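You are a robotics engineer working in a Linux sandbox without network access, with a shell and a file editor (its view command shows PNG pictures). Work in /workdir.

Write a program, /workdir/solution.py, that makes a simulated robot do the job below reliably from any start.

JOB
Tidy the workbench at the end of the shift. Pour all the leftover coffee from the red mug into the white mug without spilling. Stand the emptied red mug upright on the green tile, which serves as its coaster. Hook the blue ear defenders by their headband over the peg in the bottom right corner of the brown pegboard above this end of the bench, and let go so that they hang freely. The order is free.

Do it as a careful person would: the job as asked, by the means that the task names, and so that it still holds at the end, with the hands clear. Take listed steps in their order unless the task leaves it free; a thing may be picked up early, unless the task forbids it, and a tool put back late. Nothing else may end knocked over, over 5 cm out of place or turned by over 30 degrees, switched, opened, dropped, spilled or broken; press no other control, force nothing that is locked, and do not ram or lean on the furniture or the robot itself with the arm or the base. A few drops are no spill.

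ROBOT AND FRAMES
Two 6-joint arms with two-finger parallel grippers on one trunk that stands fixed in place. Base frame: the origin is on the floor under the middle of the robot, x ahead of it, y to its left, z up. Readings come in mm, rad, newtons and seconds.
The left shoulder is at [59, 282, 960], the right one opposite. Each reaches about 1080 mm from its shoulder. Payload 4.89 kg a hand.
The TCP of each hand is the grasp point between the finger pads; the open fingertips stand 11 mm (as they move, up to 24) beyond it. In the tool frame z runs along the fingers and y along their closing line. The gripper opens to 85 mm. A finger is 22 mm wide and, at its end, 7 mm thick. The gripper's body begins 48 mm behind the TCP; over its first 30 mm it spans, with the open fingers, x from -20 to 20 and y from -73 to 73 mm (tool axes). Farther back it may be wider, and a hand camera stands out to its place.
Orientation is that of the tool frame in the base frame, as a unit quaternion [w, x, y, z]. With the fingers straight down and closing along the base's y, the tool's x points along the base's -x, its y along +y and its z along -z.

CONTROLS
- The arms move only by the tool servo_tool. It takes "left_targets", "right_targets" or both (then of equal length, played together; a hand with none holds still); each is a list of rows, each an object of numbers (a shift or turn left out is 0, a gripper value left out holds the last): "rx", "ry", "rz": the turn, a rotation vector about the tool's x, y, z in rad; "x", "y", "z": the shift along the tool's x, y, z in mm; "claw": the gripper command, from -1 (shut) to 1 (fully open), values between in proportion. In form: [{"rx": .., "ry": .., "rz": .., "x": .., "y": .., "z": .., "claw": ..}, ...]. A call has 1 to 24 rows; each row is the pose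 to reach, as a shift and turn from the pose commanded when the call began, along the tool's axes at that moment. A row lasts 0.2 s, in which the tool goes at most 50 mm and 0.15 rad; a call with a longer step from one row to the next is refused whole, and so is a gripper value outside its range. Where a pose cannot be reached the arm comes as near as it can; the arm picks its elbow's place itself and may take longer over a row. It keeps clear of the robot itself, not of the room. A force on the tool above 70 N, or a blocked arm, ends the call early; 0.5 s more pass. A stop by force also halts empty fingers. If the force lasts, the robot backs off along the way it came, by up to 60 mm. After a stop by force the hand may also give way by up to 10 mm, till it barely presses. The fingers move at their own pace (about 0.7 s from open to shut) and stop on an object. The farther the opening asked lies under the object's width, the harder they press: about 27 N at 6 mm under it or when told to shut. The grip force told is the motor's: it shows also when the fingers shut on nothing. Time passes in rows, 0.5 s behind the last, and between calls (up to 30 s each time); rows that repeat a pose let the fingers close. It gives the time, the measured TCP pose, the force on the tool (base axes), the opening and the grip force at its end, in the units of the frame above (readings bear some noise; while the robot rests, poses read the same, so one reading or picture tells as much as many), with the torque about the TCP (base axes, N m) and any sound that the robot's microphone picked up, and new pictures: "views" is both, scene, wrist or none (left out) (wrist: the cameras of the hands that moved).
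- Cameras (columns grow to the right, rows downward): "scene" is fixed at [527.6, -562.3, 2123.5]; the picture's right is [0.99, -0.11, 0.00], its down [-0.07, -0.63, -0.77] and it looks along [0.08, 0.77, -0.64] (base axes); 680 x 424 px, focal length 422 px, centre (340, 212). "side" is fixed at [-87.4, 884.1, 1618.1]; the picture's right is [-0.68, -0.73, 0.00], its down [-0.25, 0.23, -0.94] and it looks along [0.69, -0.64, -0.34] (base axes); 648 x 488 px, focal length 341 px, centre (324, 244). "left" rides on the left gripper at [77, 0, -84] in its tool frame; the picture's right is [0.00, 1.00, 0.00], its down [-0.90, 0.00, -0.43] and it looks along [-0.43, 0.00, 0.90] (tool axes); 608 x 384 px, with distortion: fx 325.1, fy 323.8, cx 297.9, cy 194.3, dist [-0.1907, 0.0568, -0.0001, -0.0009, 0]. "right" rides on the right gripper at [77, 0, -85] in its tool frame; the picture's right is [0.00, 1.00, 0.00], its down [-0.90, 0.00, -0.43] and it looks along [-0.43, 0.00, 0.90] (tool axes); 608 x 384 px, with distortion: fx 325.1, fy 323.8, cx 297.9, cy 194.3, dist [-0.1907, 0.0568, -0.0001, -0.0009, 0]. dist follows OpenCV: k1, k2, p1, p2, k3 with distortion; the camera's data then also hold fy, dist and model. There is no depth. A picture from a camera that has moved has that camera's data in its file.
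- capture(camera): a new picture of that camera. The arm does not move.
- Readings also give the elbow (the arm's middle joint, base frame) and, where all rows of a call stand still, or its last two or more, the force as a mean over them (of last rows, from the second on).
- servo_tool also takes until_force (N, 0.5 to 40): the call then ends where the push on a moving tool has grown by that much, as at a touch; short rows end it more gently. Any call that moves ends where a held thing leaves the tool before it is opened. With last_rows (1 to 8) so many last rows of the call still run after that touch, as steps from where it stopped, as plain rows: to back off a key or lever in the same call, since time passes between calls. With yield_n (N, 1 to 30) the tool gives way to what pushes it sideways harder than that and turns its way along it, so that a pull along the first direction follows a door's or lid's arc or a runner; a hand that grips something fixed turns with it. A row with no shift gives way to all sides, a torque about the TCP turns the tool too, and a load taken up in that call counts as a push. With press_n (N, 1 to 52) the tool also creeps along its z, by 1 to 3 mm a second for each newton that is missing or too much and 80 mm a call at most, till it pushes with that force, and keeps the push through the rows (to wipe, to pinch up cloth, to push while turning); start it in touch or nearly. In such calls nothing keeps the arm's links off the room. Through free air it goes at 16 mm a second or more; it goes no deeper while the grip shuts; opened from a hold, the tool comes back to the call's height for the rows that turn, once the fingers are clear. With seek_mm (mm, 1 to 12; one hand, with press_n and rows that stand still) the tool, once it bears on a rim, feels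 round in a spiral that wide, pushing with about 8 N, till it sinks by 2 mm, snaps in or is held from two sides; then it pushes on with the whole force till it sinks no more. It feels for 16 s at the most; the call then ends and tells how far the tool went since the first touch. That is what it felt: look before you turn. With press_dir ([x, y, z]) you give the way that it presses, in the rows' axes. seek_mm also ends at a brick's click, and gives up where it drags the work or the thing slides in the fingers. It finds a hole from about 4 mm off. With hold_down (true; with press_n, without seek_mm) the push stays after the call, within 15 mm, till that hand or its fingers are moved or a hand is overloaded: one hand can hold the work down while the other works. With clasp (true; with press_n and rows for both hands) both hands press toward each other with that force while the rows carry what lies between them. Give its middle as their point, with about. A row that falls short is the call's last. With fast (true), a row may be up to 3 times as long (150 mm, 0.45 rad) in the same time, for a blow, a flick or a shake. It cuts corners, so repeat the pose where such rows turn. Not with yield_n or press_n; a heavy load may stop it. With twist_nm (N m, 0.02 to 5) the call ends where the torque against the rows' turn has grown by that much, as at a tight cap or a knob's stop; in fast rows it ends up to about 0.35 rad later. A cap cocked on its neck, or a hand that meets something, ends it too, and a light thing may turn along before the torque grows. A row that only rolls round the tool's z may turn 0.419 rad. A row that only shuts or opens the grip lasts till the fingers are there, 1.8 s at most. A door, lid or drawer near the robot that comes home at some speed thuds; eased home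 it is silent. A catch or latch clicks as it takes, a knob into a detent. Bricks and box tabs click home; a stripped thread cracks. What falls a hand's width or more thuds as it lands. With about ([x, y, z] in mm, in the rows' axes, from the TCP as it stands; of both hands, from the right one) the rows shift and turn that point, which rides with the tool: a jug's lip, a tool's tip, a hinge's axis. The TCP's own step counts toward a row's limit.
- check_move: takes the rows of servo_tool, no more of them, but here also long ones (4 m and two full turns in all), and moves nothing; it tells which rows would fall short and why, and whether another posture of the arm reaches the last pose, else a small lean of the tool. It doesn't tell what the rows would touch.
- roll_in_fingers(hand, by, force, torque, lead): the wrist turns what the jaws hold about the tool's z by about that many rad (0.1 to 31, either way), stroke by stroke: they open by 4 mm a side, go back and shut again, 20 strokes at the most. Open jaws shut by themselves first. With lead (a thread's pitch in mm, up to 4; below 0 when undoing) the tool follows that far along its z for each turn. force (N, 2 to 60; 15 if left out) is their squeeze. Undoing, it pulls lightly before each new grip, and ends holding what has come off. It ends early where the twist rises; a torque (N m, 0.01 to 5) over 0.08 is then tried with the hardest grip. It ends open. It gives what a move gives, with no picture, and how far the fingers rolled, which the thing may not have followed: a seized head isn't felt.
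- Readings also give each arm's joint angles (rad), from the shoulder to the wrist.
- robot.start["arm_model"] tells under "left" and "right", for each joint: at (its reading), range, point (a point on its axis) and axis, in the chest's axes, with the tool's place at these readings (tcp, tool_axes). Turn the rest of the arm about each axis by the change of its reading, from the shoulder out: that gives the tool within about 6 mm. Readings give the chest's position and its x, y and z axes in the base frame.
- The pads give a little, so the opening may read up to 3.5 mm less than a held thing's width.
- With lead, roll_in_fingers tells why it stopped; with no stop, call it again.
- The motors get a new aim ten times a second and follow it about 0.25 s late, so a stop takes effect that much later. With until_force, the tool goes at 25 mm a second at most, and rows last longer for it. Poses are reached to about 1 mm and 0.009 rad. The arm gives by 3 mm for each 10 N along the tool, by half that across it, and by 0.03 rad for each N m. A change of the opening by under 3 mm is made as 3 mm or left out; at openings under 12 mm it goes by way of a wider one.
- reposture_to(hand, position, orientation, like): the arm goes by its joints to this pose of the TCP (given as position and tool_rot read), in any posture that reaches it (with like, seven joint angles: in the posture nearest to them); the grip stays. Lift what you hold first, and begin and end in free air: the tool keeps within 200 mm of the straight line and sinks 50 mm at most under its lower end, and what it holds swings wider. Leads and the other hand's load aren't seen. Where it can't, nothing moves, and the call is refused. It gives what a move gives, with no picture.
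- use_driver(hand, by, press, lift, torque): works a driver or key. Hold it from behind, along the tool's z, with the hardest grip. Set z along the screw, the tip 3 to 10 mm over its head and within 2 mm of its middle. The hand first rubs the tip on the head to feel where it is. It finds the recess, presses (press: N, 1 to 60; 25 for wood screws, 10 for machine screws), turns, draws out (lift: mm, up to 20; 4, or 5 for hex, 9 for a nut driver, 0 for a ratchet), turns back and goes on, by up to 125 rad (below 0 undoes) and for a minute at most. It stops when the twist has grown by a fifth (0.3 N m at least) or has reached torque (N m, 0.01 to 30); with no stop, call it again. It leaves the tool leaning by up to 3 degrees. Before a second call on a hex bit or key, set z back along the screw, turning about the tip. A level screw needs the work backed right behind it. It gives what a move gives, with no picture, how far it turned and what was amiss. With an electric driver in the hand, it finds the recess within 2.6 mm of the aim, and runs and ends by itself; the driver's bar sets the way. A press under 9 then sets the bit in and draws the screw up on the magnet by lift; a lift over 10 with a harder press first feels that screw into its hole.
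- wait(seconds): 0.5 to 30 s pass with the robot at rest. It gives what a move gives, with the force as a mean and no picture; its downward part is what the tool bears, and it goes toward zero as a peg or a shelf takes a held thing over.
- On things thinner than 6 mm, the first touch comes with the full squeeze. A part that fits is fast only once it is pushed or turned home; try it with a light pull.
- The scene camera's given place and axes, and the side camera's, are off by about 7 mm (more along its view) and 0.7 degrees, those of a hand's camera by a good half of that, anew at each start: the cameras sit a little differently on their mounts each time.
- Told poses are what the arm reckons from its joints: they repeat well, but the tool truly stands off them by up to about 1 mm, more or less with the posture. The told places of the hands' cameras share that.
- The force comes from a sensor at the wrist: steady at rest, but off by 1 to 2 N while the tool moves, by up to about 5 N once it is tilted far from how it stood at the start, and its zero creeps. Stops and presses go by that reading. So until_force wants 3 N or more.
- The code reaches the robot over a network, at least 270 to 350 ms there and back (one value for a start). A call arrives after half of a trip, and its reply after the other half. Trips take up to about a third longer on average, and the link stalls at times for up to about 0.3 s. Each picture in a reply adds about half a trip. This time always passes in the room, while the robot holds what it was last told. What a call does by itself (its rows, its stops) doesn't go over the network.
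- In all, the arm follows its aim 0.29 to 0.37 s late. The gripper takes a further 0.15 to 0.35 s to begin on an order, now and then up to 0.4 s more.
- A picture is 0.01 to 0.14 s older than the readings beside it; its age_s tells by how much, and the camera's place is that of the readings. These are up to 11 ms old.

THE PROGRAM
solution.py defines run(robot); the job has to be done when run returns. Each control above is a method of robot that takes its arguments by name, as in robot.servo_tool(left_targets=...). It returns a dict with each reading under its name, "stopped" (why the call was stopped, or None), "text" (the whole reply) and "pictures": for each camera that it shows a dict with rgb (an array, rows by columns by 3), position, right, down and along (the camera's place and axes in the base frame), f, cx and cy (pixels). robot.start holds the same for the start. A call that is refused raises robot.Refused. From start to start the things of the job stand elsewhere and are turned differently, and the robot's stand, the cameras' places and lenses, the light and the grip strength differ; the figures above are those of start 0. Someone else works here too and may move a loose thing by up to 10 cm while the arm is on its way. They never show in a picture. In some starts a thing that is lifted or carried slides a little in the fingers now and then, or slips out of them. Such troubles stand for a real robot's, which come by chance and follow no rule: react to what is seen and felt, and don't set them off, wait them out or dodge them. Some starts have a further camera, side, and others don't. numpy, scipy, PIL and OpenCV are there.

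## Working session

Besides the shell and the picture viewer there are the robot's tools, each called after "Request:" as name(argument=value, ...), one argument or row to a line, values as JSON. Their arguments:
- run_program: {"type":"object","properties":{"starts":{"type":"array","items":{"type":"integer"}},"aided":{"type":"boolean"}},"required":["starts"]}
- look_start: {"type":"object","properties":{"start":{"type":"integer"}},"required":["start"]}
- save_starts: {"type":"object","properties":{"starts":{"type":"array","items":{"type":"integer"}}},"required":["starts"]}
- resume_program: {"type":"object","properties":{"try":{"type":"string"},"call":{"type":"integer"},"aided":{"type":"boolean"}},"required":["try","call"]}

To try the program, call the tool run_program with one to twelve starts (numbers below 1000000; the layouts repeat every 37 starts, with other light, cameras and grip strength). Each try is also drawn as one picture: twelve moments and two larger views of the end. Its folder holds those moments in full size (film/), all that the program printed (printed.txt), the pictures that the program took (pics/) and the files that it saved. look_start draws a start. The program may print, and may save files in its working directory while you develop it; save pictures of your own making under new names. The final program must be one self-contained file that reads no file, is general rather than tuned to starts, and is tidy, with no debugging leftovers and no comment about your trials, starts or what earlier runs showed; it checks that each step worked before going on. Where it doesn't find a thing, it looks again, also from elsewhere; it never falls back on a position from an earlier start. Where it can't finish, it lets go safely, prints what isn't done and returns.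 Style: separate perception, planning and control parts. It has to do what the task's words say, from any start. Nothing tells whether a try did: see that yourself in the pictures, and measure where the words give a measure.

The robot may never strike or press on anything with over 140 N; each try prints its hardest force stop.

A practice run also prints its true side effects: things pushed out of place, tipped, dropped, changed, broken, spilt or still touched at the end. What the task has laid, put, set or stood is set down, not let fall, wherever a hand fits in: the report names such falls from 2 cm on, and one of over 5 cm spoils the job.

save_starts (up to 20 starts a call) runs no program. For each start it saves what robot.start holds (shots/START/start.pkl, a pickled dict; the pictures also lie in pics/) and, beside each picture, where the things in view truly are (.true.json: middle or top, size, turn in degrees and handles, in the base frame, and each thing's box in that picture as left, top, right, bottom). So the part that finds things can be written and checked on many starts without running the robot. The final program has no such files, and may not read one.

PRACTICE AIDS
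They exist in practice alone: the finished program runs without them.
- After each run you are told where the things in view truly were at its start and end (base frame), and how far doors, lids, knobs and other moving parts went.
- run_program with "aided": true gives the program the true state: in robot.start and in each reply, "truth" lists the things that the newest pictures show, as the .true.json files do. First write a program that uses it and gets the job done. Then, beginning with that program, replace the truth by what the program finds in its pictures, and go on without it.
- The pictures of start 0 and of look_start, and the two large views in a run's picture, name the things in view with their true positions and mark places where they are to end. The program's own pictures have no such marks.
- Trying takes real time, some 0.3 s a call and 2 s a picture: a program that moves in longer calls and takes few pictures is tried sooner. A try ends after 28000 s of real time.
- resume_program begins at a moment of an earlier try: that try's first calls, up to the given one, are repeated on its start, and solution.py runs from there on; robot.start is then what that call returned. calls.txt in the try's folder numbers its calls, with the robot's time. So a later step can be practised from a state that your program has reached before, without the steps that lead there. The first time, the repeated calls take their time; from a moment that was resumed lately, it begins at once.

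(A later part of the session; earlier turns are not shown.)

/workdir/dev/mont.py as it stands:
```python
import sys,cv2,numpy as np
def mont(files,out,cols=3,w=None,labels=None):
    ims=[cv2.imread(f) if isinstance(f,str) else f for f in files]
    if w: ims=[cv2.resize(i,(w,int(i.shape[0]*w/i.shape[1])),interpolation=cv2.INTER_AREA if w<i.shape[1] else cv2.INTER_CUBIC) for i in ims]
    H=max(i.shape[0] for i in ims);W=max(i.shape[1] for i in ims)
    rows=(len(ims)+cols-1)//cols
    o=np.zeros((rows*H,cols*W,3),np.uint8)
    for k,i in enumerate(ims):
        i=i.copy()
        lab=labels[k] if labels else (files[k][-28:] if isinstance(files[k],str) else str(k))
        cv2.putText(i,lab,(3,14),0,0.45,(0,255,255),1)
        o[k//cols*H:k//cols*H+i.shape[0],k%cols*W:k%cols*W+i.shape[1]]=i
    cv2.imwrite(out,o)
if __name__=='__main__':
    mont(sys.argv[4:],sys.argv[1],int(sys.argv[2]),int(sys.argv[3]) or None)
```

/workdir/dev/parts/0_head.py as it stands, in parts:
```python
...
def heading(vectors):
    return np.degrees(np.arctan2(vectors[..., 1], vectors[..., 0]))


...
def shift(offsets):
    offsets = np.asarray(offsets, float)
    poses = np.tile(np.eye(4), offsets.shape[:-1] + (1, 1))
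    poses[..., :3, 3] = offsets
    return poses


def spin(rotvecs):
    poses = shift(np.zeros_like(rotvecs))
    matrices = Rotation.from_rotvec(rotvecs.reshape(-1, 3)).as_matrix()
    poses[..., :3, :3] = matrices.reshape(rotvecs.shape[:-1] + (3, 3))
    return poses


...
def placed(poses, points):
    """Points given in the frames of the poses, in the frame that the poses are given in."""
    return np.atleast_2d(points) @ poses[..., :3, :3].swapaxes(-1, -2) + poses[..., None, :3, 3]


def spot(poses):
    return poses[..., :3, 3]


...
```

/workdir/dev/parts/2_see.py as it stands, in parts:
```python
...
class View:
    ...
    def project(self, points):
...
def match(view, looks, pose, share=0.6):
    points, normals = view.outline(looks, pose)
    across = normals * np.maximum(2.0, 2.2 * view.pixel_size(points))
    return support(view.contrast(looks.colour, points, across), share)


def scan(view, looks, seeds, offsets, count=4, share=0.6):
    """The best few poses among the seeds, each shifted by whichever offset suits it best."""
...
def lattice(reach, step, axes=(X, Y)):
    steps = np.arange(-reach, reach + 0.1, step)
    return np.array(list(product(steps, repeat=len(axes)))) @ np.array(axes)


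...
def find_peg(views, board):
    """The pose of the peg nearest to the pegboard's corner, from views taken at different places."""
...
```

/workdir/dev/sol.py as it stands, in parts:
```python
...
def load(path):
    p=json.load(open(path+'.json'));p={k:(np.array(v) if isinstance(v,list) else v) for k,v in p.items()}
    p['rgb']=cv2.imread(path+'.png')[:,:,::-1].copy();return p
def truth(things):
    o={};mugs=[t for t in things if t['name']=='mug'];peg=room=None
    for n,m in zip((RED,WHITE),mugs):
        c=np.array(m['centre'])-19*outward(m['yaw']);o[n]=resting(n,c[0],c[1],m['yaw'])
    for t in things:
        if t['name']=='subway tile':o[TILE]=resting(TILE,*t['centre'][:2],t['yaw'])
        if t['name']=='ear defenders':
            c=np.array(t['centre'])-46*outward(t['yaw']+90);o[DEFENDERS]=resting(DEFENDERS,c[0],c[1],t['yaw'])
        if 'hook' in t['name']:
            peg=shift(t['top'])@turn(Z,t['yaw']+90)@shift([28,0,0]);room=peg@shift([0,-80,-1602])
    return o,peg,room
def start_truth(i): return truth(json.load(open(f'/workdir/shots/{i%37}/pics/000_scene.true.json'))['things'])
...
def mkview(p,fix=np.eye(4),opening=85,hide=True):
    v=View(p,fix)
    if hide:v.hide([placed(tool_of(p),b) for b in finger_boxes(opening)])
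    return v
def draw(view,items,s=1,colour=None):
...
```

View /workdir/start0/pics/000_scene.png

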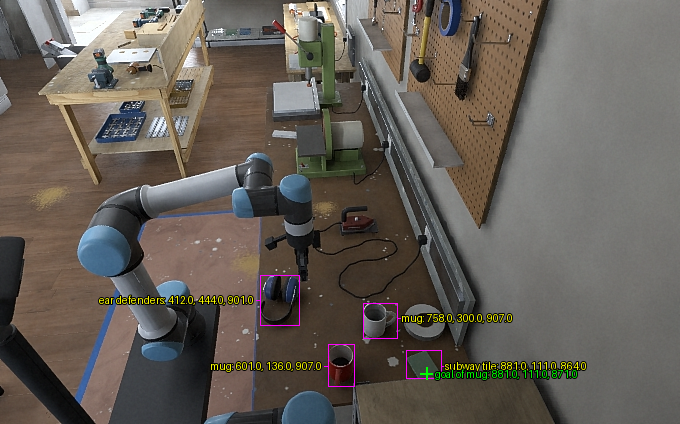

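```bash
cd /workdir/dev; cat > t1.py <<'EOF'
from sol import *
fix=np.load('fix0.npy');print(fix)
th,peg,room=start_truth(0);print(peg)
ims=[]
for n in ('030','032','035','037','040','042'):
    p=load(f'../runs/004_start0/pics/{n}_left');v=mkview(p,fix)
    print(n,v.eye,placed(inv(peg),v.eye),match(v,PLATE,peg))
    c=v.project(spot(peg)[None])[0].astype(int)
    for col in (None,'grey'):
        im=draw(v,[(PLATE,peg)],4,col)
        x0,y0=max(0,c[0]*4-200),max(0,c[1]*4-200)
        ims.append(im[y0:y0+400,x0:x0+400])
mont(ims,'/tmp/a.png',4)
EOF
OMP_NUM_THREADS=1 python3 t1.py
```

```text
[ 1.9 -4.9 -6.8 -0.  -0.   0. ]
[[   1.    0.    0. 1023.]
 [   0.    1.    0.  382.]
 [   0.    0.    1. 1602.]
 [   0.    0.    0.    1.]]Traceback (most recent call last):
  File "/workdir/dev/t1.py", line 6, in <module>
    p=load(f'../runs/004_start0/pics/{n}_left');v=mkview(p,fix)
                                                  ~~~~~~^^^^^^^
  File "/workdir/dev/sol.py", line 23, in mkview
    v=View(p,fix)
  File "/workdir/dev/parts/2_see.py", line 41, in __init__
    self.pose = frame(picture["right"], picture["along"], picture["position"]) @ correction
                ~~~~~~~~~~~~~~~~~~~~~~~~~~~~~~~~~~~~~~~~~~~~~~~~~~~~~~~~~~~~~~~^~~~~~~~~~~~
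ValueError: matmul: Input operand 1 has a mismatch in its core dimension 0, with gufunc signature (n?,k),(k,m?)->(n?,m?) (size 6 is different from 4)
```

View /tmp/a.png

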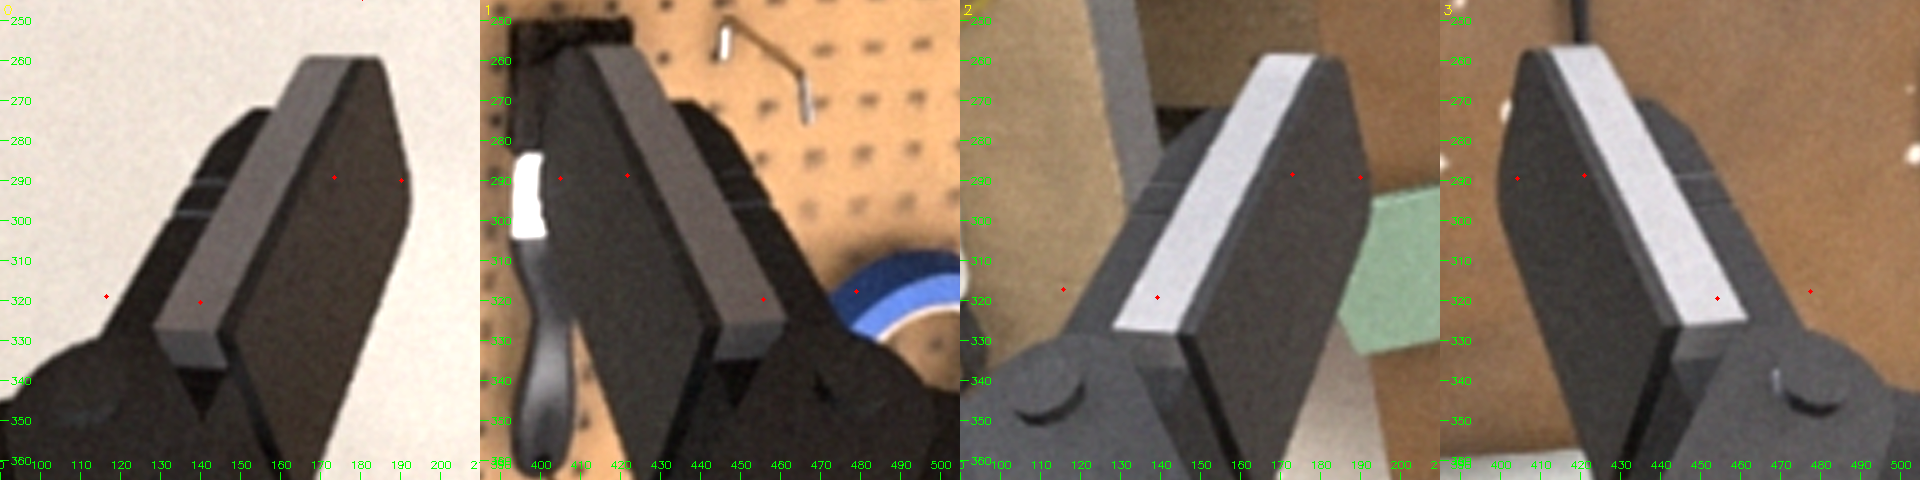

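```bash
cd /workdir/dev; cat ba.py | head -60; cat >> sol.py <<'EOF'

_f=np.load('/workdir/dev/fix0.npy');FIX0=shift(_f[:3])@spin(_f[3:])
EOF
sed -i "s/fix=np.load('fix0.npy');print(fix)/fix=FIX0/" t1.py; OMP_NUM_THREADS=1 python3 t1.py
```

```text
import sys;sys.path.insert(0,'/workdir/dev')
from geo import *
from scipy.optimize import least_squares
def spots(p):
    g=p['rgb'].min(2).astype(np.float32);g=cv2.GaussianBlur(g,(0,0),0.8);bg=cv2.medianBlur(p['rgb'].min(2),31).astype(np.float32)
    d=g-bg;n,lab,st,_=cv2.connectedComponentsWithStats((d>28).astype(np.uint8));o=[]
    for k in range(1,n):
        x,y,w,h,a=st[k]
        if 5<a<300 and max(w,h)<2*min(w,h) and x>3 and y>3 and x+w<604 and y+h<380:
            yy,xx=np.nonzero(lab==k);ww=d[yy,xx]-28;R,G,B=np.median(p['rgb'][max(0,y-6):y+h+6,max(0,x-6):x+w+6].reshape(-1,3),0)
            if R>1.45*B and R>60:o.append([(xx*ww).sum()/ww.sum(),(yy*ww).sum()/ww.sum()])
    return np.array(o).reshape(-1,2)
def fixed(p,x):
    q=dict(p);R=Rc(p);R2=R@rotv(x[3:6]);q['position']=p['position']+R@x[:3];q['right'],q['down'],q['along']=R2.T;return q
def ba(ps):
    obs=[(p,spots(p)) for p in ps];obs=[(p,u) for p,u in obs if len(u)>1]
    x=np.zeros(6)
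    for tol in(12,8,4,2.5):
        P=np.vstack([onplane(fixed(p,x),u,860)[:,:2] for p,u in obs]);v=np.concatenate([[i]*len(u) for i,(p,u) in enumerate(obs)])
        D=np.linalg.norm(P[:,None]-P,axis=2);pairs=[]
        for i in range(len(P)):
            for w in set(v):
                if w>v[i]:
                    j=np.flatnonzero(v==w);j=j[D[i,j].argmin()]
                    if D[i,j]<tol:pairs.append((i,j))
        pairs=np.array(pairs)
        def res(x):
            P=np.vstack([onplane(fixed(p,x),u,860)[:,:2] for p,u in obs]);return (P[pairs[:,0]]-P[pairs[:,1]]).ravel()
        r=least_squares(res,x,loss='soft_l1',f_scale=0.7,x_scale=[1,1,1,.003,.003,.003]);x=r.x
    sd=np.sqrt(np.diag(np.linalg.inv(r.jac.T@r.jac)))*np.median(abs(r.fun))*1.5
    print(len(pairs),'med',np.median(abs(r.fun)).round(2),'t',x[:3].round(2),'r',np.degrees(x[3:]).round(2),'sd',sd[:3].round(2),np.degrees(sd[3:]).round(2))
    return x
if __name__=='__main__':
    ps=[load(f'runs/004_start0/pics/{n:03d}_left') for n in(0,2,5,7,10,13,17,20,22,25)]+[load(f'runs/005_start0/pics/{n:03d}_left') for n in(4,7,13)]+[load(f'runs/006_start0/pics/{n:03d}_left') for n in(63,80,120)]
    x=ba(ps);np.save('dev/fix0.npy',x)
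    ims=[load(f'runs/004_start0/pics/{n:03d}_left') for n in(30,32,35,37,40,42)]
    q=dict(ims[0]);q['rgb']=np.max([p['rgb'] for p in ims],0)
    mont([crop(q,(170,300),55,8),crop(q,(425,300),55,8)],'/tmp/m1.png',2)
[[   1.    0.    0. 1023.]
 [   0.    1.    0.  382.]
 [   0.    0.    1. 1602.]
 [   0.    0.    0.    1.]]
030 [ 441.3  301.2 1347.9] [[-581.7  -80.8 -254.1]] 0.0
032 [ 492.9  382.3 1444.9] [[-530.1    0.3 -157.1]] 0.5281127293904623
035 [ 795.1  382.6 1433.2] [[-227.9    0.6 -168.8]] 0.34374268849690753
037 [ 796.4  228.8 1392.2] [[-226.6 -153.2 -209.8]] 0.22530909946986608
040 [ 797.7  565.2 1393.7] [[-225.3  183.2 -208.3]] 0.14550249917166574
042 [ 713.5  381.1 1554.4] [[-309.5   -0.9  -47.6]] 0.5099353790283203
```

View /tmp/a.png

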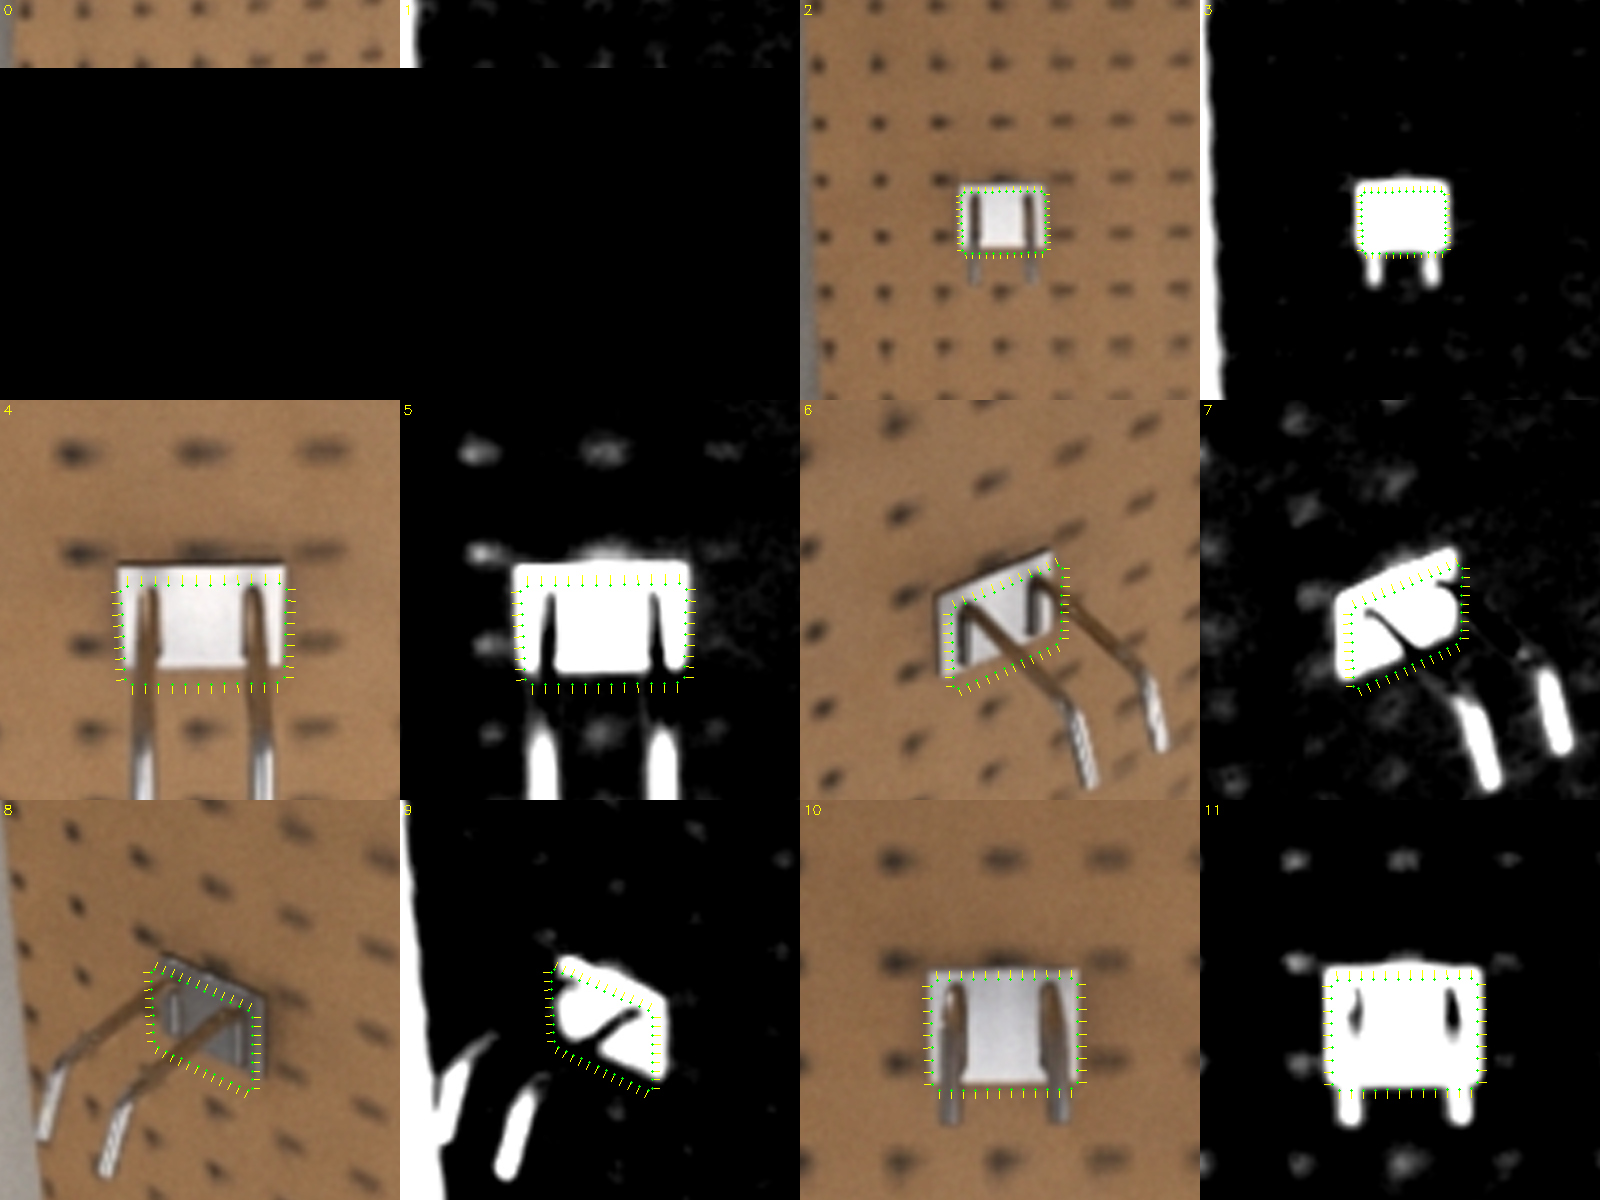

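```bash
cd /workdir/dev; cat > t1.py <<'EOF'
from sol import *
fix=FIX0
th,peg,room=start_truth(0)
print([t for t in json.load(open('/workdir/shots/0/pics/000_scene.true.json'))['things']])
V={n:mkview(load(f'../runs/004_start0/pics/{n}_left'),fix) for n in ('030','032','035','037','040','042')}
vs=[V[n] for n in ('035','037','040','042')]
P=fit(vs,PLATE,peg,[SLIDE_X,SLIDE_Y,SLIDE_Z]);print(spot(P),[round(match(v,PLATE,P),2) for v in vs])
board=room@shift([0,0,1298])
for view in vs:
    seeds = board @ shift([[0, left, up] for left, up in product(range(30, 200, 60), range(30, 480, 60))])
    S=scan(view, PLATE, seeds, lattice(30, 3, board[:3, 1:3].T), 8)
    print([(spot(s).round(),round(match(view,PLATE,s),2)) for s in S])
    print([(spot(s).round(),round(match(view,PLATE,s),2)) for s in [fit([view], PLATE, seed, [SLIDE_Y, SLIDE_Z]) for seed in S]])
print(find_peg(vs,board))
EOF
OMP_NUM_THREADS=1 python3 t1.py
```

```text
[{'name': 'mug', 'centre': [601.0, 136.0, 907.0], 'size': [116.0, 78.0, 95.0], 'yaw': -105.0, 'tilt': 0, 'foot_top_z': [860.0, 955.0], 'handles': [[587.0, 84.0, 915.0]], 'box': [328, 344, 354, 386]}, {'name': 'mug', 'centre': [758.0, 300.0, 907.0], 'size': [116.0, 78.0, 95.0], 'yaw': 0.0, 'tilt': 0, 'foot_top_z': [860.0, 955.0], 'handles': [[812.0, 300.0, 915.0]], 'box': [363, 303, 397, 338]}, {'name': 'subway tile', 'centre': [881.0, 111.0, 864.0], 'size': [150.0, 75.0, 8.0], 'yaw': 106.0, 'tilt': 0, 'foot_top_z': [860.0, 868.0], 'box': [406, 350, 441, 378]}, {'name': 'ear defenders', 'centre': [412.0, 444.0, 901.0], 'size': [126.0, 191.0, 82.0], 'yaw': 164.0, 'tilt': 0, 'foot_top_z': [860.0, 942.0], 'handles': [[388.0, 358.0, 877.0]], 'box': [260, 275, 299, 325]}, {'name': 'bottom right south pegboard hook', 'top': [995.0, 382.0, 1602.0], 'size': [6.0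, 25.0], 'yaw': -90.0}, {'name': 'dust mask', 'centre': [691.0, -413.0, 1228.0], 'size': [122.0, 116.0, 63.0], 'yaw': -94.0, 'tilt': 0, 'foot_top_z': [1196.0, 1259.0]}, {'name': 'safety goggles', 'centre': [884.0, -447.0, 1233.0], 'size': [164.0, 159.0, 76.0], 'yaw': -84.0, 'tilt': 1, 'foot_top_z': [1195.0, 1272.0]}, {'name': 'dust mask', 'centre': [737.0, -189.0, 862.0], 'size': [122.0, 116.0, 63.0], 'yaw': -80.0, 'tilt': 0, 'foot_top_z': [831.0, 894.0]}]
[1027.3  383.2 1598.8] [np.float64(0.46), np.float64(0.54), np.float64(0.79), np.float64(0.49)]
[(array([1023.,  383., 1595.]), np.float64(0.48)), (array([1023.,  383., 1598.]), np.float64(0.57)), (array([1023.,  380., 1658.]), np.float64(0.39))]
[(array([1023.,  383., 1596.]), np.float64(0.55)), (array([1023.,  383., 1596.]), np.float64(0.55)), (array([1023.,  381., 1655.]), np.float64(0.52))]
[(array([1023.,  377., 1595.]), np.float64(0.65)), (array([1023.,  377., 1598.]), np.float64(0.58)), (array([1023.,  422., 1661.]), np.float64(0.32)), (array([1023.,  422., 1661.]), np.float64(0.32)), (array([1023.,  422., 1658.]), np.float64(0.34)), (array([1023.,  362., 1598.]), np.float64(0.26)), (array([1023.,  362., 1598.]), np.float64(0.26))]
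[(array([1023.,  377., 1594.]), np.float64(0.61)), (array([1023.,  377., 1594.]), np.float64(0.61)), (array([1023.,  424., 1668.]), np.float64(0.41)), (array([1023.,  424., 1668.]), np.float64(0.41)), (array([1023.,  424., 1668.]), np.float64(0.41)), (array([1023.,  362., 1598.]), np.float64(0.25)), (array([1023.,  362., 1598.]), np.float64(0.25))]
[(array([1023.,  386., 1595.]), np.float64(0.84)), (array([1023.,  386., 1598.]), np.float64(0.68)), (array([1023.,  440., 1412.]), np.float64(0.39)), (array([1023.,  440., 1421.]), np.float64(0.49)), (array([1023.,  338., 1652.]), np.float64(0.25)), (array([1023.,  335., 1658.]), np.float64(0.28))]
[(array([1023.,  387., 1595.]), np.float64(0.82)), (array([1023.,  387., 1595.]), np.float64(0.82)), (array([1023.,  439., 1410.]), np.float64(0.49)), (array([1023.,  439., 1422.]), np.float64(0.5)), (array([1023.,  334., 1653.]), np.float64(0.28)), (array([1023.,  333., 1659.]), np.float64(0.26))]
[(array([1023.,  383., 1598.]), np.float64(0.51)), (array([1023.,  383., 1598.]), np.float64(0.51))]
[(array([1023.,  383., 1598.]), np.float64(0.53)), (array([1023.,  383., 1598.]), np.float64(0.53))]
[[   1.     0.     0.  1029.9]
 [   0.     1.     0.   381.8]
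 [   0.     0.     1.  1600.6]
 [   0.     0.     0.     1. ]]
```

```bash
cd /workdir/dev; cat > t1.py <<'EOF'
from sol import *
fix=FIX0
th,peg,room=start_truth(0)
ims=[]
for n in ('035','037','040'):
    p=load(f'../runs/004_start0/pics/{n}_left');v=mkview(p,fix)
    c=v.project(spot(peg)[None]+[-25,0,0])[0].astype(int)
    s=8;im=cv2.resize(p['rgb'][:,:,::-1],None,fx=s,fy=s,interpolation=cv2.INTER_CUBIC)
    def L(P,col):
        U=((v.project(np.array(P,float))+.5)*s).astype(np.int32);cv2.polylines(im,[U],False,col,1)
    for y in (-10.5,10.5):
        L([[1024,382.5+y,1599],[976,382.5+y,1599],[969,382.5+y,1618]],(0,255,0))
    L([[1025,382.5+a*17.5,1606+b*13] for a,b in ((1,1),(-1,1),(-1,-1),(1,-1),(1,1))],(255,0,0))
    x0,y0=max(0,c[0]*s-320),max(0,c[1]*s-320)
    ims.append(im[y0:y0+640,x0:x0+640])
mont(ims,'/tmp/a.png',3)
EOF
OMP_NUM_THREADS=1 python3 t1.py
```

```text
(no output)
```

View /tmp/a.png

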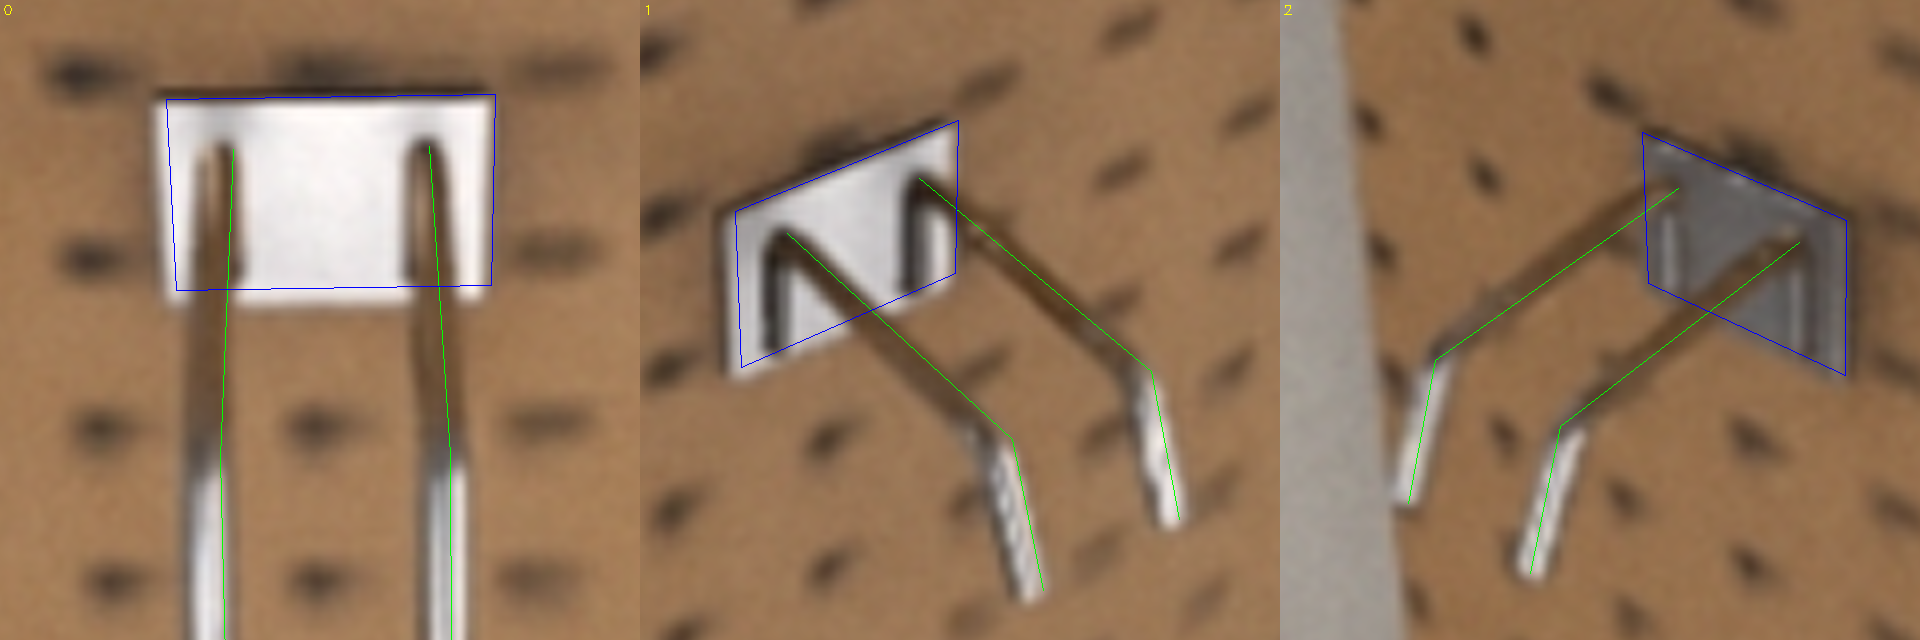

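```bash
cd /workdir; ls runs/005_start0/pics/*.png runs/006_start0/pics/*.png runs/007_start0/pics/*.png | sed 's/.*runs.//; s/_start0.pics//' | tr '\n' ' '; python3 dev/mont.py /tmp/a.png 3 0 runs/005_start0/pics/{004,007,009,013,020,049}_left.png runs/006_start0/pics/{063,066,068,080,087,101}_left.png; cd dev; python3 -c "
from sol import *
for i in range(37):
    th,peg,room=start_truth(i);print(i,spot(room)[:2],round(heading(room[:3,0])),end=' | ')
"
```

```text
005/000_left.png 005/000_right.png 005/000_scene.png 005/000_side.png 005/004_left.png 005/007_left.png 005/009_left.png 005/013_left.png 005/020_left.png 005/021_side.png 005/024_right.png 005/035_right.png 005/036_side.png 005/042_right.png 005/043_side.png 005/045_right.png 005/048_right.png 005/049_left.png 005/051_side.png 006/055_right.png 006/063_left.png 006/066_left.png 006/068_left.png 006/072_left.png 006/076_left.png 006/077_right.png 006/080_left.png 006/081_right.png 006/083_left.png 006/084_right.png 006/087_left.png 006/088_right.png 006/090_left.png 006/091_right.png 006/094_left.png 006/095_right.png 006/097_left.png 006/098_right.png 006/101_left.png 006/102_right.png 006/107_left.png 006/108_right.png 006/110_left.png 006/116_left.png 006/120_left.png 007/000_left.png 007/000_right.png 007/000_scene.png 007/000_side.png 007/006_left.png 007/009_left.png 007/011_left.png 007/017_left.png 007/020_left.png 007/025_left.png 007/030_left.png 007/037_left.png 007/039_left.png 007/042_left.png 007/047_left.png 007/050_left.png 007/055_left.png 007/060_left.png 007/066_left.png 007/069_left.png 007/071_left.png 007/076_left.png 007/079_left.png 007/084_left.png 007/089_left.png 0 [1023.  302.] 0 | 1 [1023.  252.] 0 | 2 [1023.  302.] 0 | 3 [1023.  252.] 0 | 4 [1023.  252.] 0 | 5 [ 901.2 -545.4] -45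 | 6 [1023.  352.] 0 | 7 [1023.  252.] 0 | 8 [ 936.2 -509.4] -45 | 9 [1023.  302.] 0 | 10 [1023.  252.] 0 | 11 [1023.  252.] 0 | 12 [1023.  302.] 0 | 13 [1023.  252.] 0 | 14 [1023.  302.] 0 | 15 [1023.  252.] 0 | 16 [1023.  252.] 0 | 17 [1023.  302.] 0 | 18 [1023.  252.] 0 | 19 [ 936.2 -580.4] -45 | 20 [1023.  252.] 0 | 21 [1023.  252.] 0 | 22 [1023.  252.] 0 | 23 [1023.  252.] 0 | 24 [1023.  302.] 0 | 25 [1023.  252.] 0 | 26 [1023.  252.] 0 | 27 [1023.  252.] 0 | 28 [1023.  252.] 0 | 29 [ 901.2 -545.4] -45 | 30 [1023.  252.] 0 | 31 [1023.  252.] 0 | 32 [1023.  252.] 0 | 33 [1023.  302.] 0 | 34 [1023.  302.] 0 | 35 [1023.  302.] 0 | 36 [1023.  252.] 0 | 
```

View /tmp/a.png

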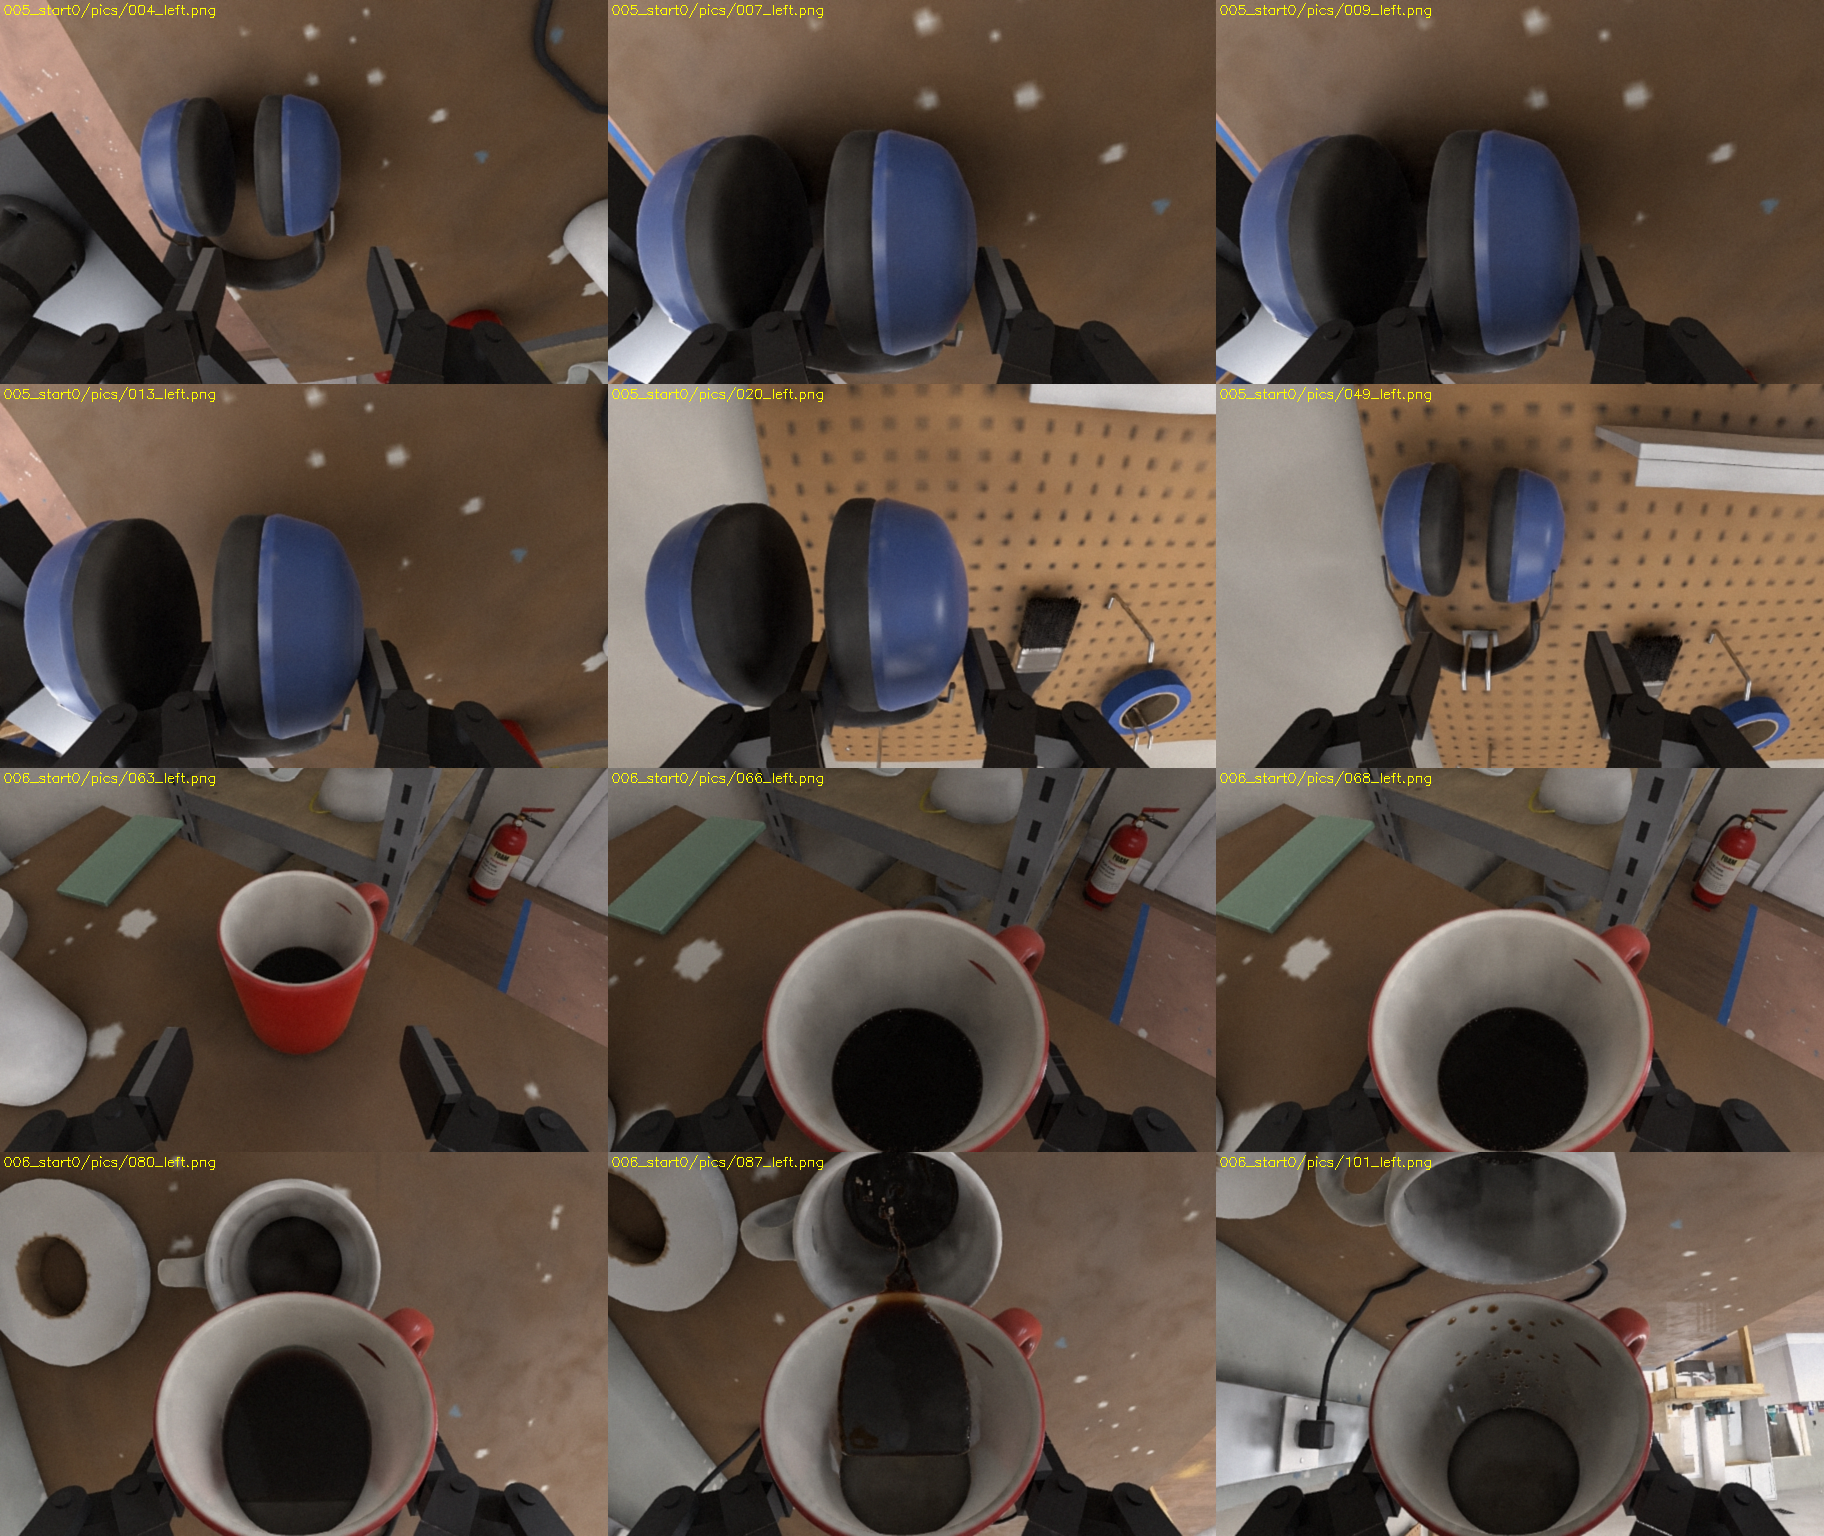

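```bash
cd /workdir/dev; sed -i 's/shift(\[28,0,0\])/shift([32,0,0])/' sol.py; cat ../runs/007_start0/printed.txt | cut -c1-260 | head -60; cat > t1.py <<'EOF'
from sol import *
fix=FIX0
th,peg,room=start_truth(0)
ims=[]
for n,o in (('004',60),('007',60)):
    p=load(f'../runs/005_start0/pics/{n}_left');v=mkview(p,fix,o)
    ims.append(draw(v,[(LOOKS[DEFENDERS],th[DEFENDERS]),(BAND,th[DEFENDERS])],3)[200:,:1300])
mont(ims,'/tmp/a.png',1)
EOF
OMP_NUM_THREADS=1 python3 t1.py
```

```text
case 14 0 10
STOP stopped in row 9 (left hand): the force on the tool changed by as much as was asked; the commanded pose now lies on the row's line, as far along as the tool got
down 11.0 [458.7, 476.8, 916.5] F [1.0, -0.2, 0.9] M [0.03, 0.14, 0.0] w 62.4 0.1 q [-0.483, -0.096, 2.274, 2.171, 1.566, -2.335] stopped in row 9 (left hand): the force on the tool changed by as much as was asked; the commanded pose now lies on the row's line
  short [-0.7  0.2  1.7]
   in 11.0 c [-44. -36.  16.] h [-133.  -35.   41.] ang 15.5 62.4 [1.0, -0.2, 0.9]
   shut 13.8 c [-45. -37.  16.] h [-134.  -37.   41.] ang 15.5 51.2 [-0.2, -0.2, -0.1]
   lift 16.5 c [-44. -38.  16.] h [-134.  -37.   41.] ang 15.5 51.2 [0.0, 0.1, -2.3]
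   front 26.8 c [-41. -37.  29.] h [-129.  -37.   62.] ang 21.0 50.9 [0.4, 3.3, 1.1]
   later 38.2 c [-41. -37.  29.] h [-128.  -37.   63.] ang 21.2 50.9 [0.2, 3.1, 1.5]
   back 48.1 c [-42. -38.  35.] h [-129.  -38.   68.] ang 21.1 50.9 [-0.4, 0.9, 0.8]
STOP stopped in row 6 (left hand): the force on the tool changed by as much as was asked; the commanded pose now lies on the row's line, as far along as the tool got
{'name': 'ear defenders', 'centre': [411.0, 446.0, 901.0], 'size': [126.0, 191.0, 82.0], 'yaw': 164.0, 'tilt': 0, 'foot_top_z': [860.0, 942.0], 'handles': [[386.0, 359.0, 877.0]]}
case 6 0 10
STOP stopped in row 7 (left hand): the force on the tool changed by as much as was asked; the commanded pose now lies on the row's line, as far along as the tool got
down 61.5 [457.7, 480.0, 916.8] F [0.0, 0.1, 0.0] M [-0.01, 0.01, 0.01] w 61.4 0.0 q [-0.494, -0.098, 2.276, 2.169, 1.564, -2.344] stopped in row 7 (left hand): the force on the tool changed by as much as was asked; the commanded pose now lies on the row's lin
  short [-0.4  0.5  9.9]
   in 61.5 c [-45. -36.  16.] h [-136.  -36.   40.] ang 14.8 61.4 [0.0, 0.1, 0.0]
   shut 64.3 c [-46. -38.  16.] h [-135.  -38.   41.] ang 15.5 50.9 [-0.4, 0.4, -0.1]
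   lift 67.0 c [-46. -38.  17.] h [-136.  -37.   41.] ang 15.4 50.9 [-0.2, 0.3, -2.6]
   front 77.3 c [-40. -38.  40.] h [-121.  -39.   85.] ang 29.2 51.5 [0.4, 3.6, 1.4]
   later 88.8 c [-40. -38.  40.] h [-121.  -39.   85.] ang 29.2 51.5 [0.6, 3.4, 1.4]
   back 98.6 c [-44. -37.  37.] h [-130.  -37.   69.] ang 20.1 50.9 [0.3, 0.5, 0.7]
STOP stopped in row 6 (left hand): the force on the tool changed by as much as was asked; the commanded pose now lies on the row's line, as far along as the tool got
{'name': 'ear defenders', 'centre': [409.0, 447.0, 901.0], 'size': [126.0, 191.0, 82.0], 'yaw': 164.0, 'tilt': 0, 'foot_top_z': [860.0, 942.0], 'handles': [[385.0, 360.0, 877.0]]}
case 10 6 25
STOP stopped in row 7 (left hand): the force on the tool changed by as much as was asked; the commanded pose now lies on the row's line, as far along as the tool got
down 112.1 [455.0, 477.5, 919.2] F [-0.3, 0.0, 0.6] M [0.01, -0.05, 0.02] w 61.4 0.1 q [-0.599, -0.045, 2.183, 1.927, 1.401, -2.464] stopped in row 7 (left hand): the force on the tool changed by as much as was asked; the commanded pose now lies on the row's l
  short [-0.9  0.2  9.9]
   in 112.1 c [-35. -36.  29.] h [-116.  -35.   76.] ang 30.5 61.4 [-0.3, 0.0, 0.6]
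   shut 114.9 c [-35. -38.  29.] h [-115.  -37.   76.] ang 30.5 51.2 [0.1, 0.2, 0.4]
   lift 117.6 c [-35. -38.  29.] h [-115.  -37.   76.] ang 30.5 50.9 [0.2, -0.2, -1.9]
   front 128.1 c [-35. -37.  33.] h [-114.  -37.   80.] ang 31.0 50.9 [-0.1, 3.7, 2.8]
   later 139.4 c [-35. -37.  33.] h [-114.  -36.   80.] ang 30.9 50.9 [0.1, 3.3, 3.0]
   back 150.0 c [-29. -38.  40.] h [-108.  -37.   88.] ang 31.9 50.9 [-0.2, -0.4, -1.7]
STOP stopped in row 7 (left hand): the force on the tool changed by as much as was asked; the commanded pose now lies on the row's line, as far along as the tool got
{'name': 'ear defenders', 'centre': [408.0, 450.0, 901.0], 'size': [126.0, 191.0, 82.0], 'yaw': 164.0, 'tilt': 0, 'foot_top_z': [860.0, 942.0], 'handles': [[383.0, 364.0, 877.0]]}
```

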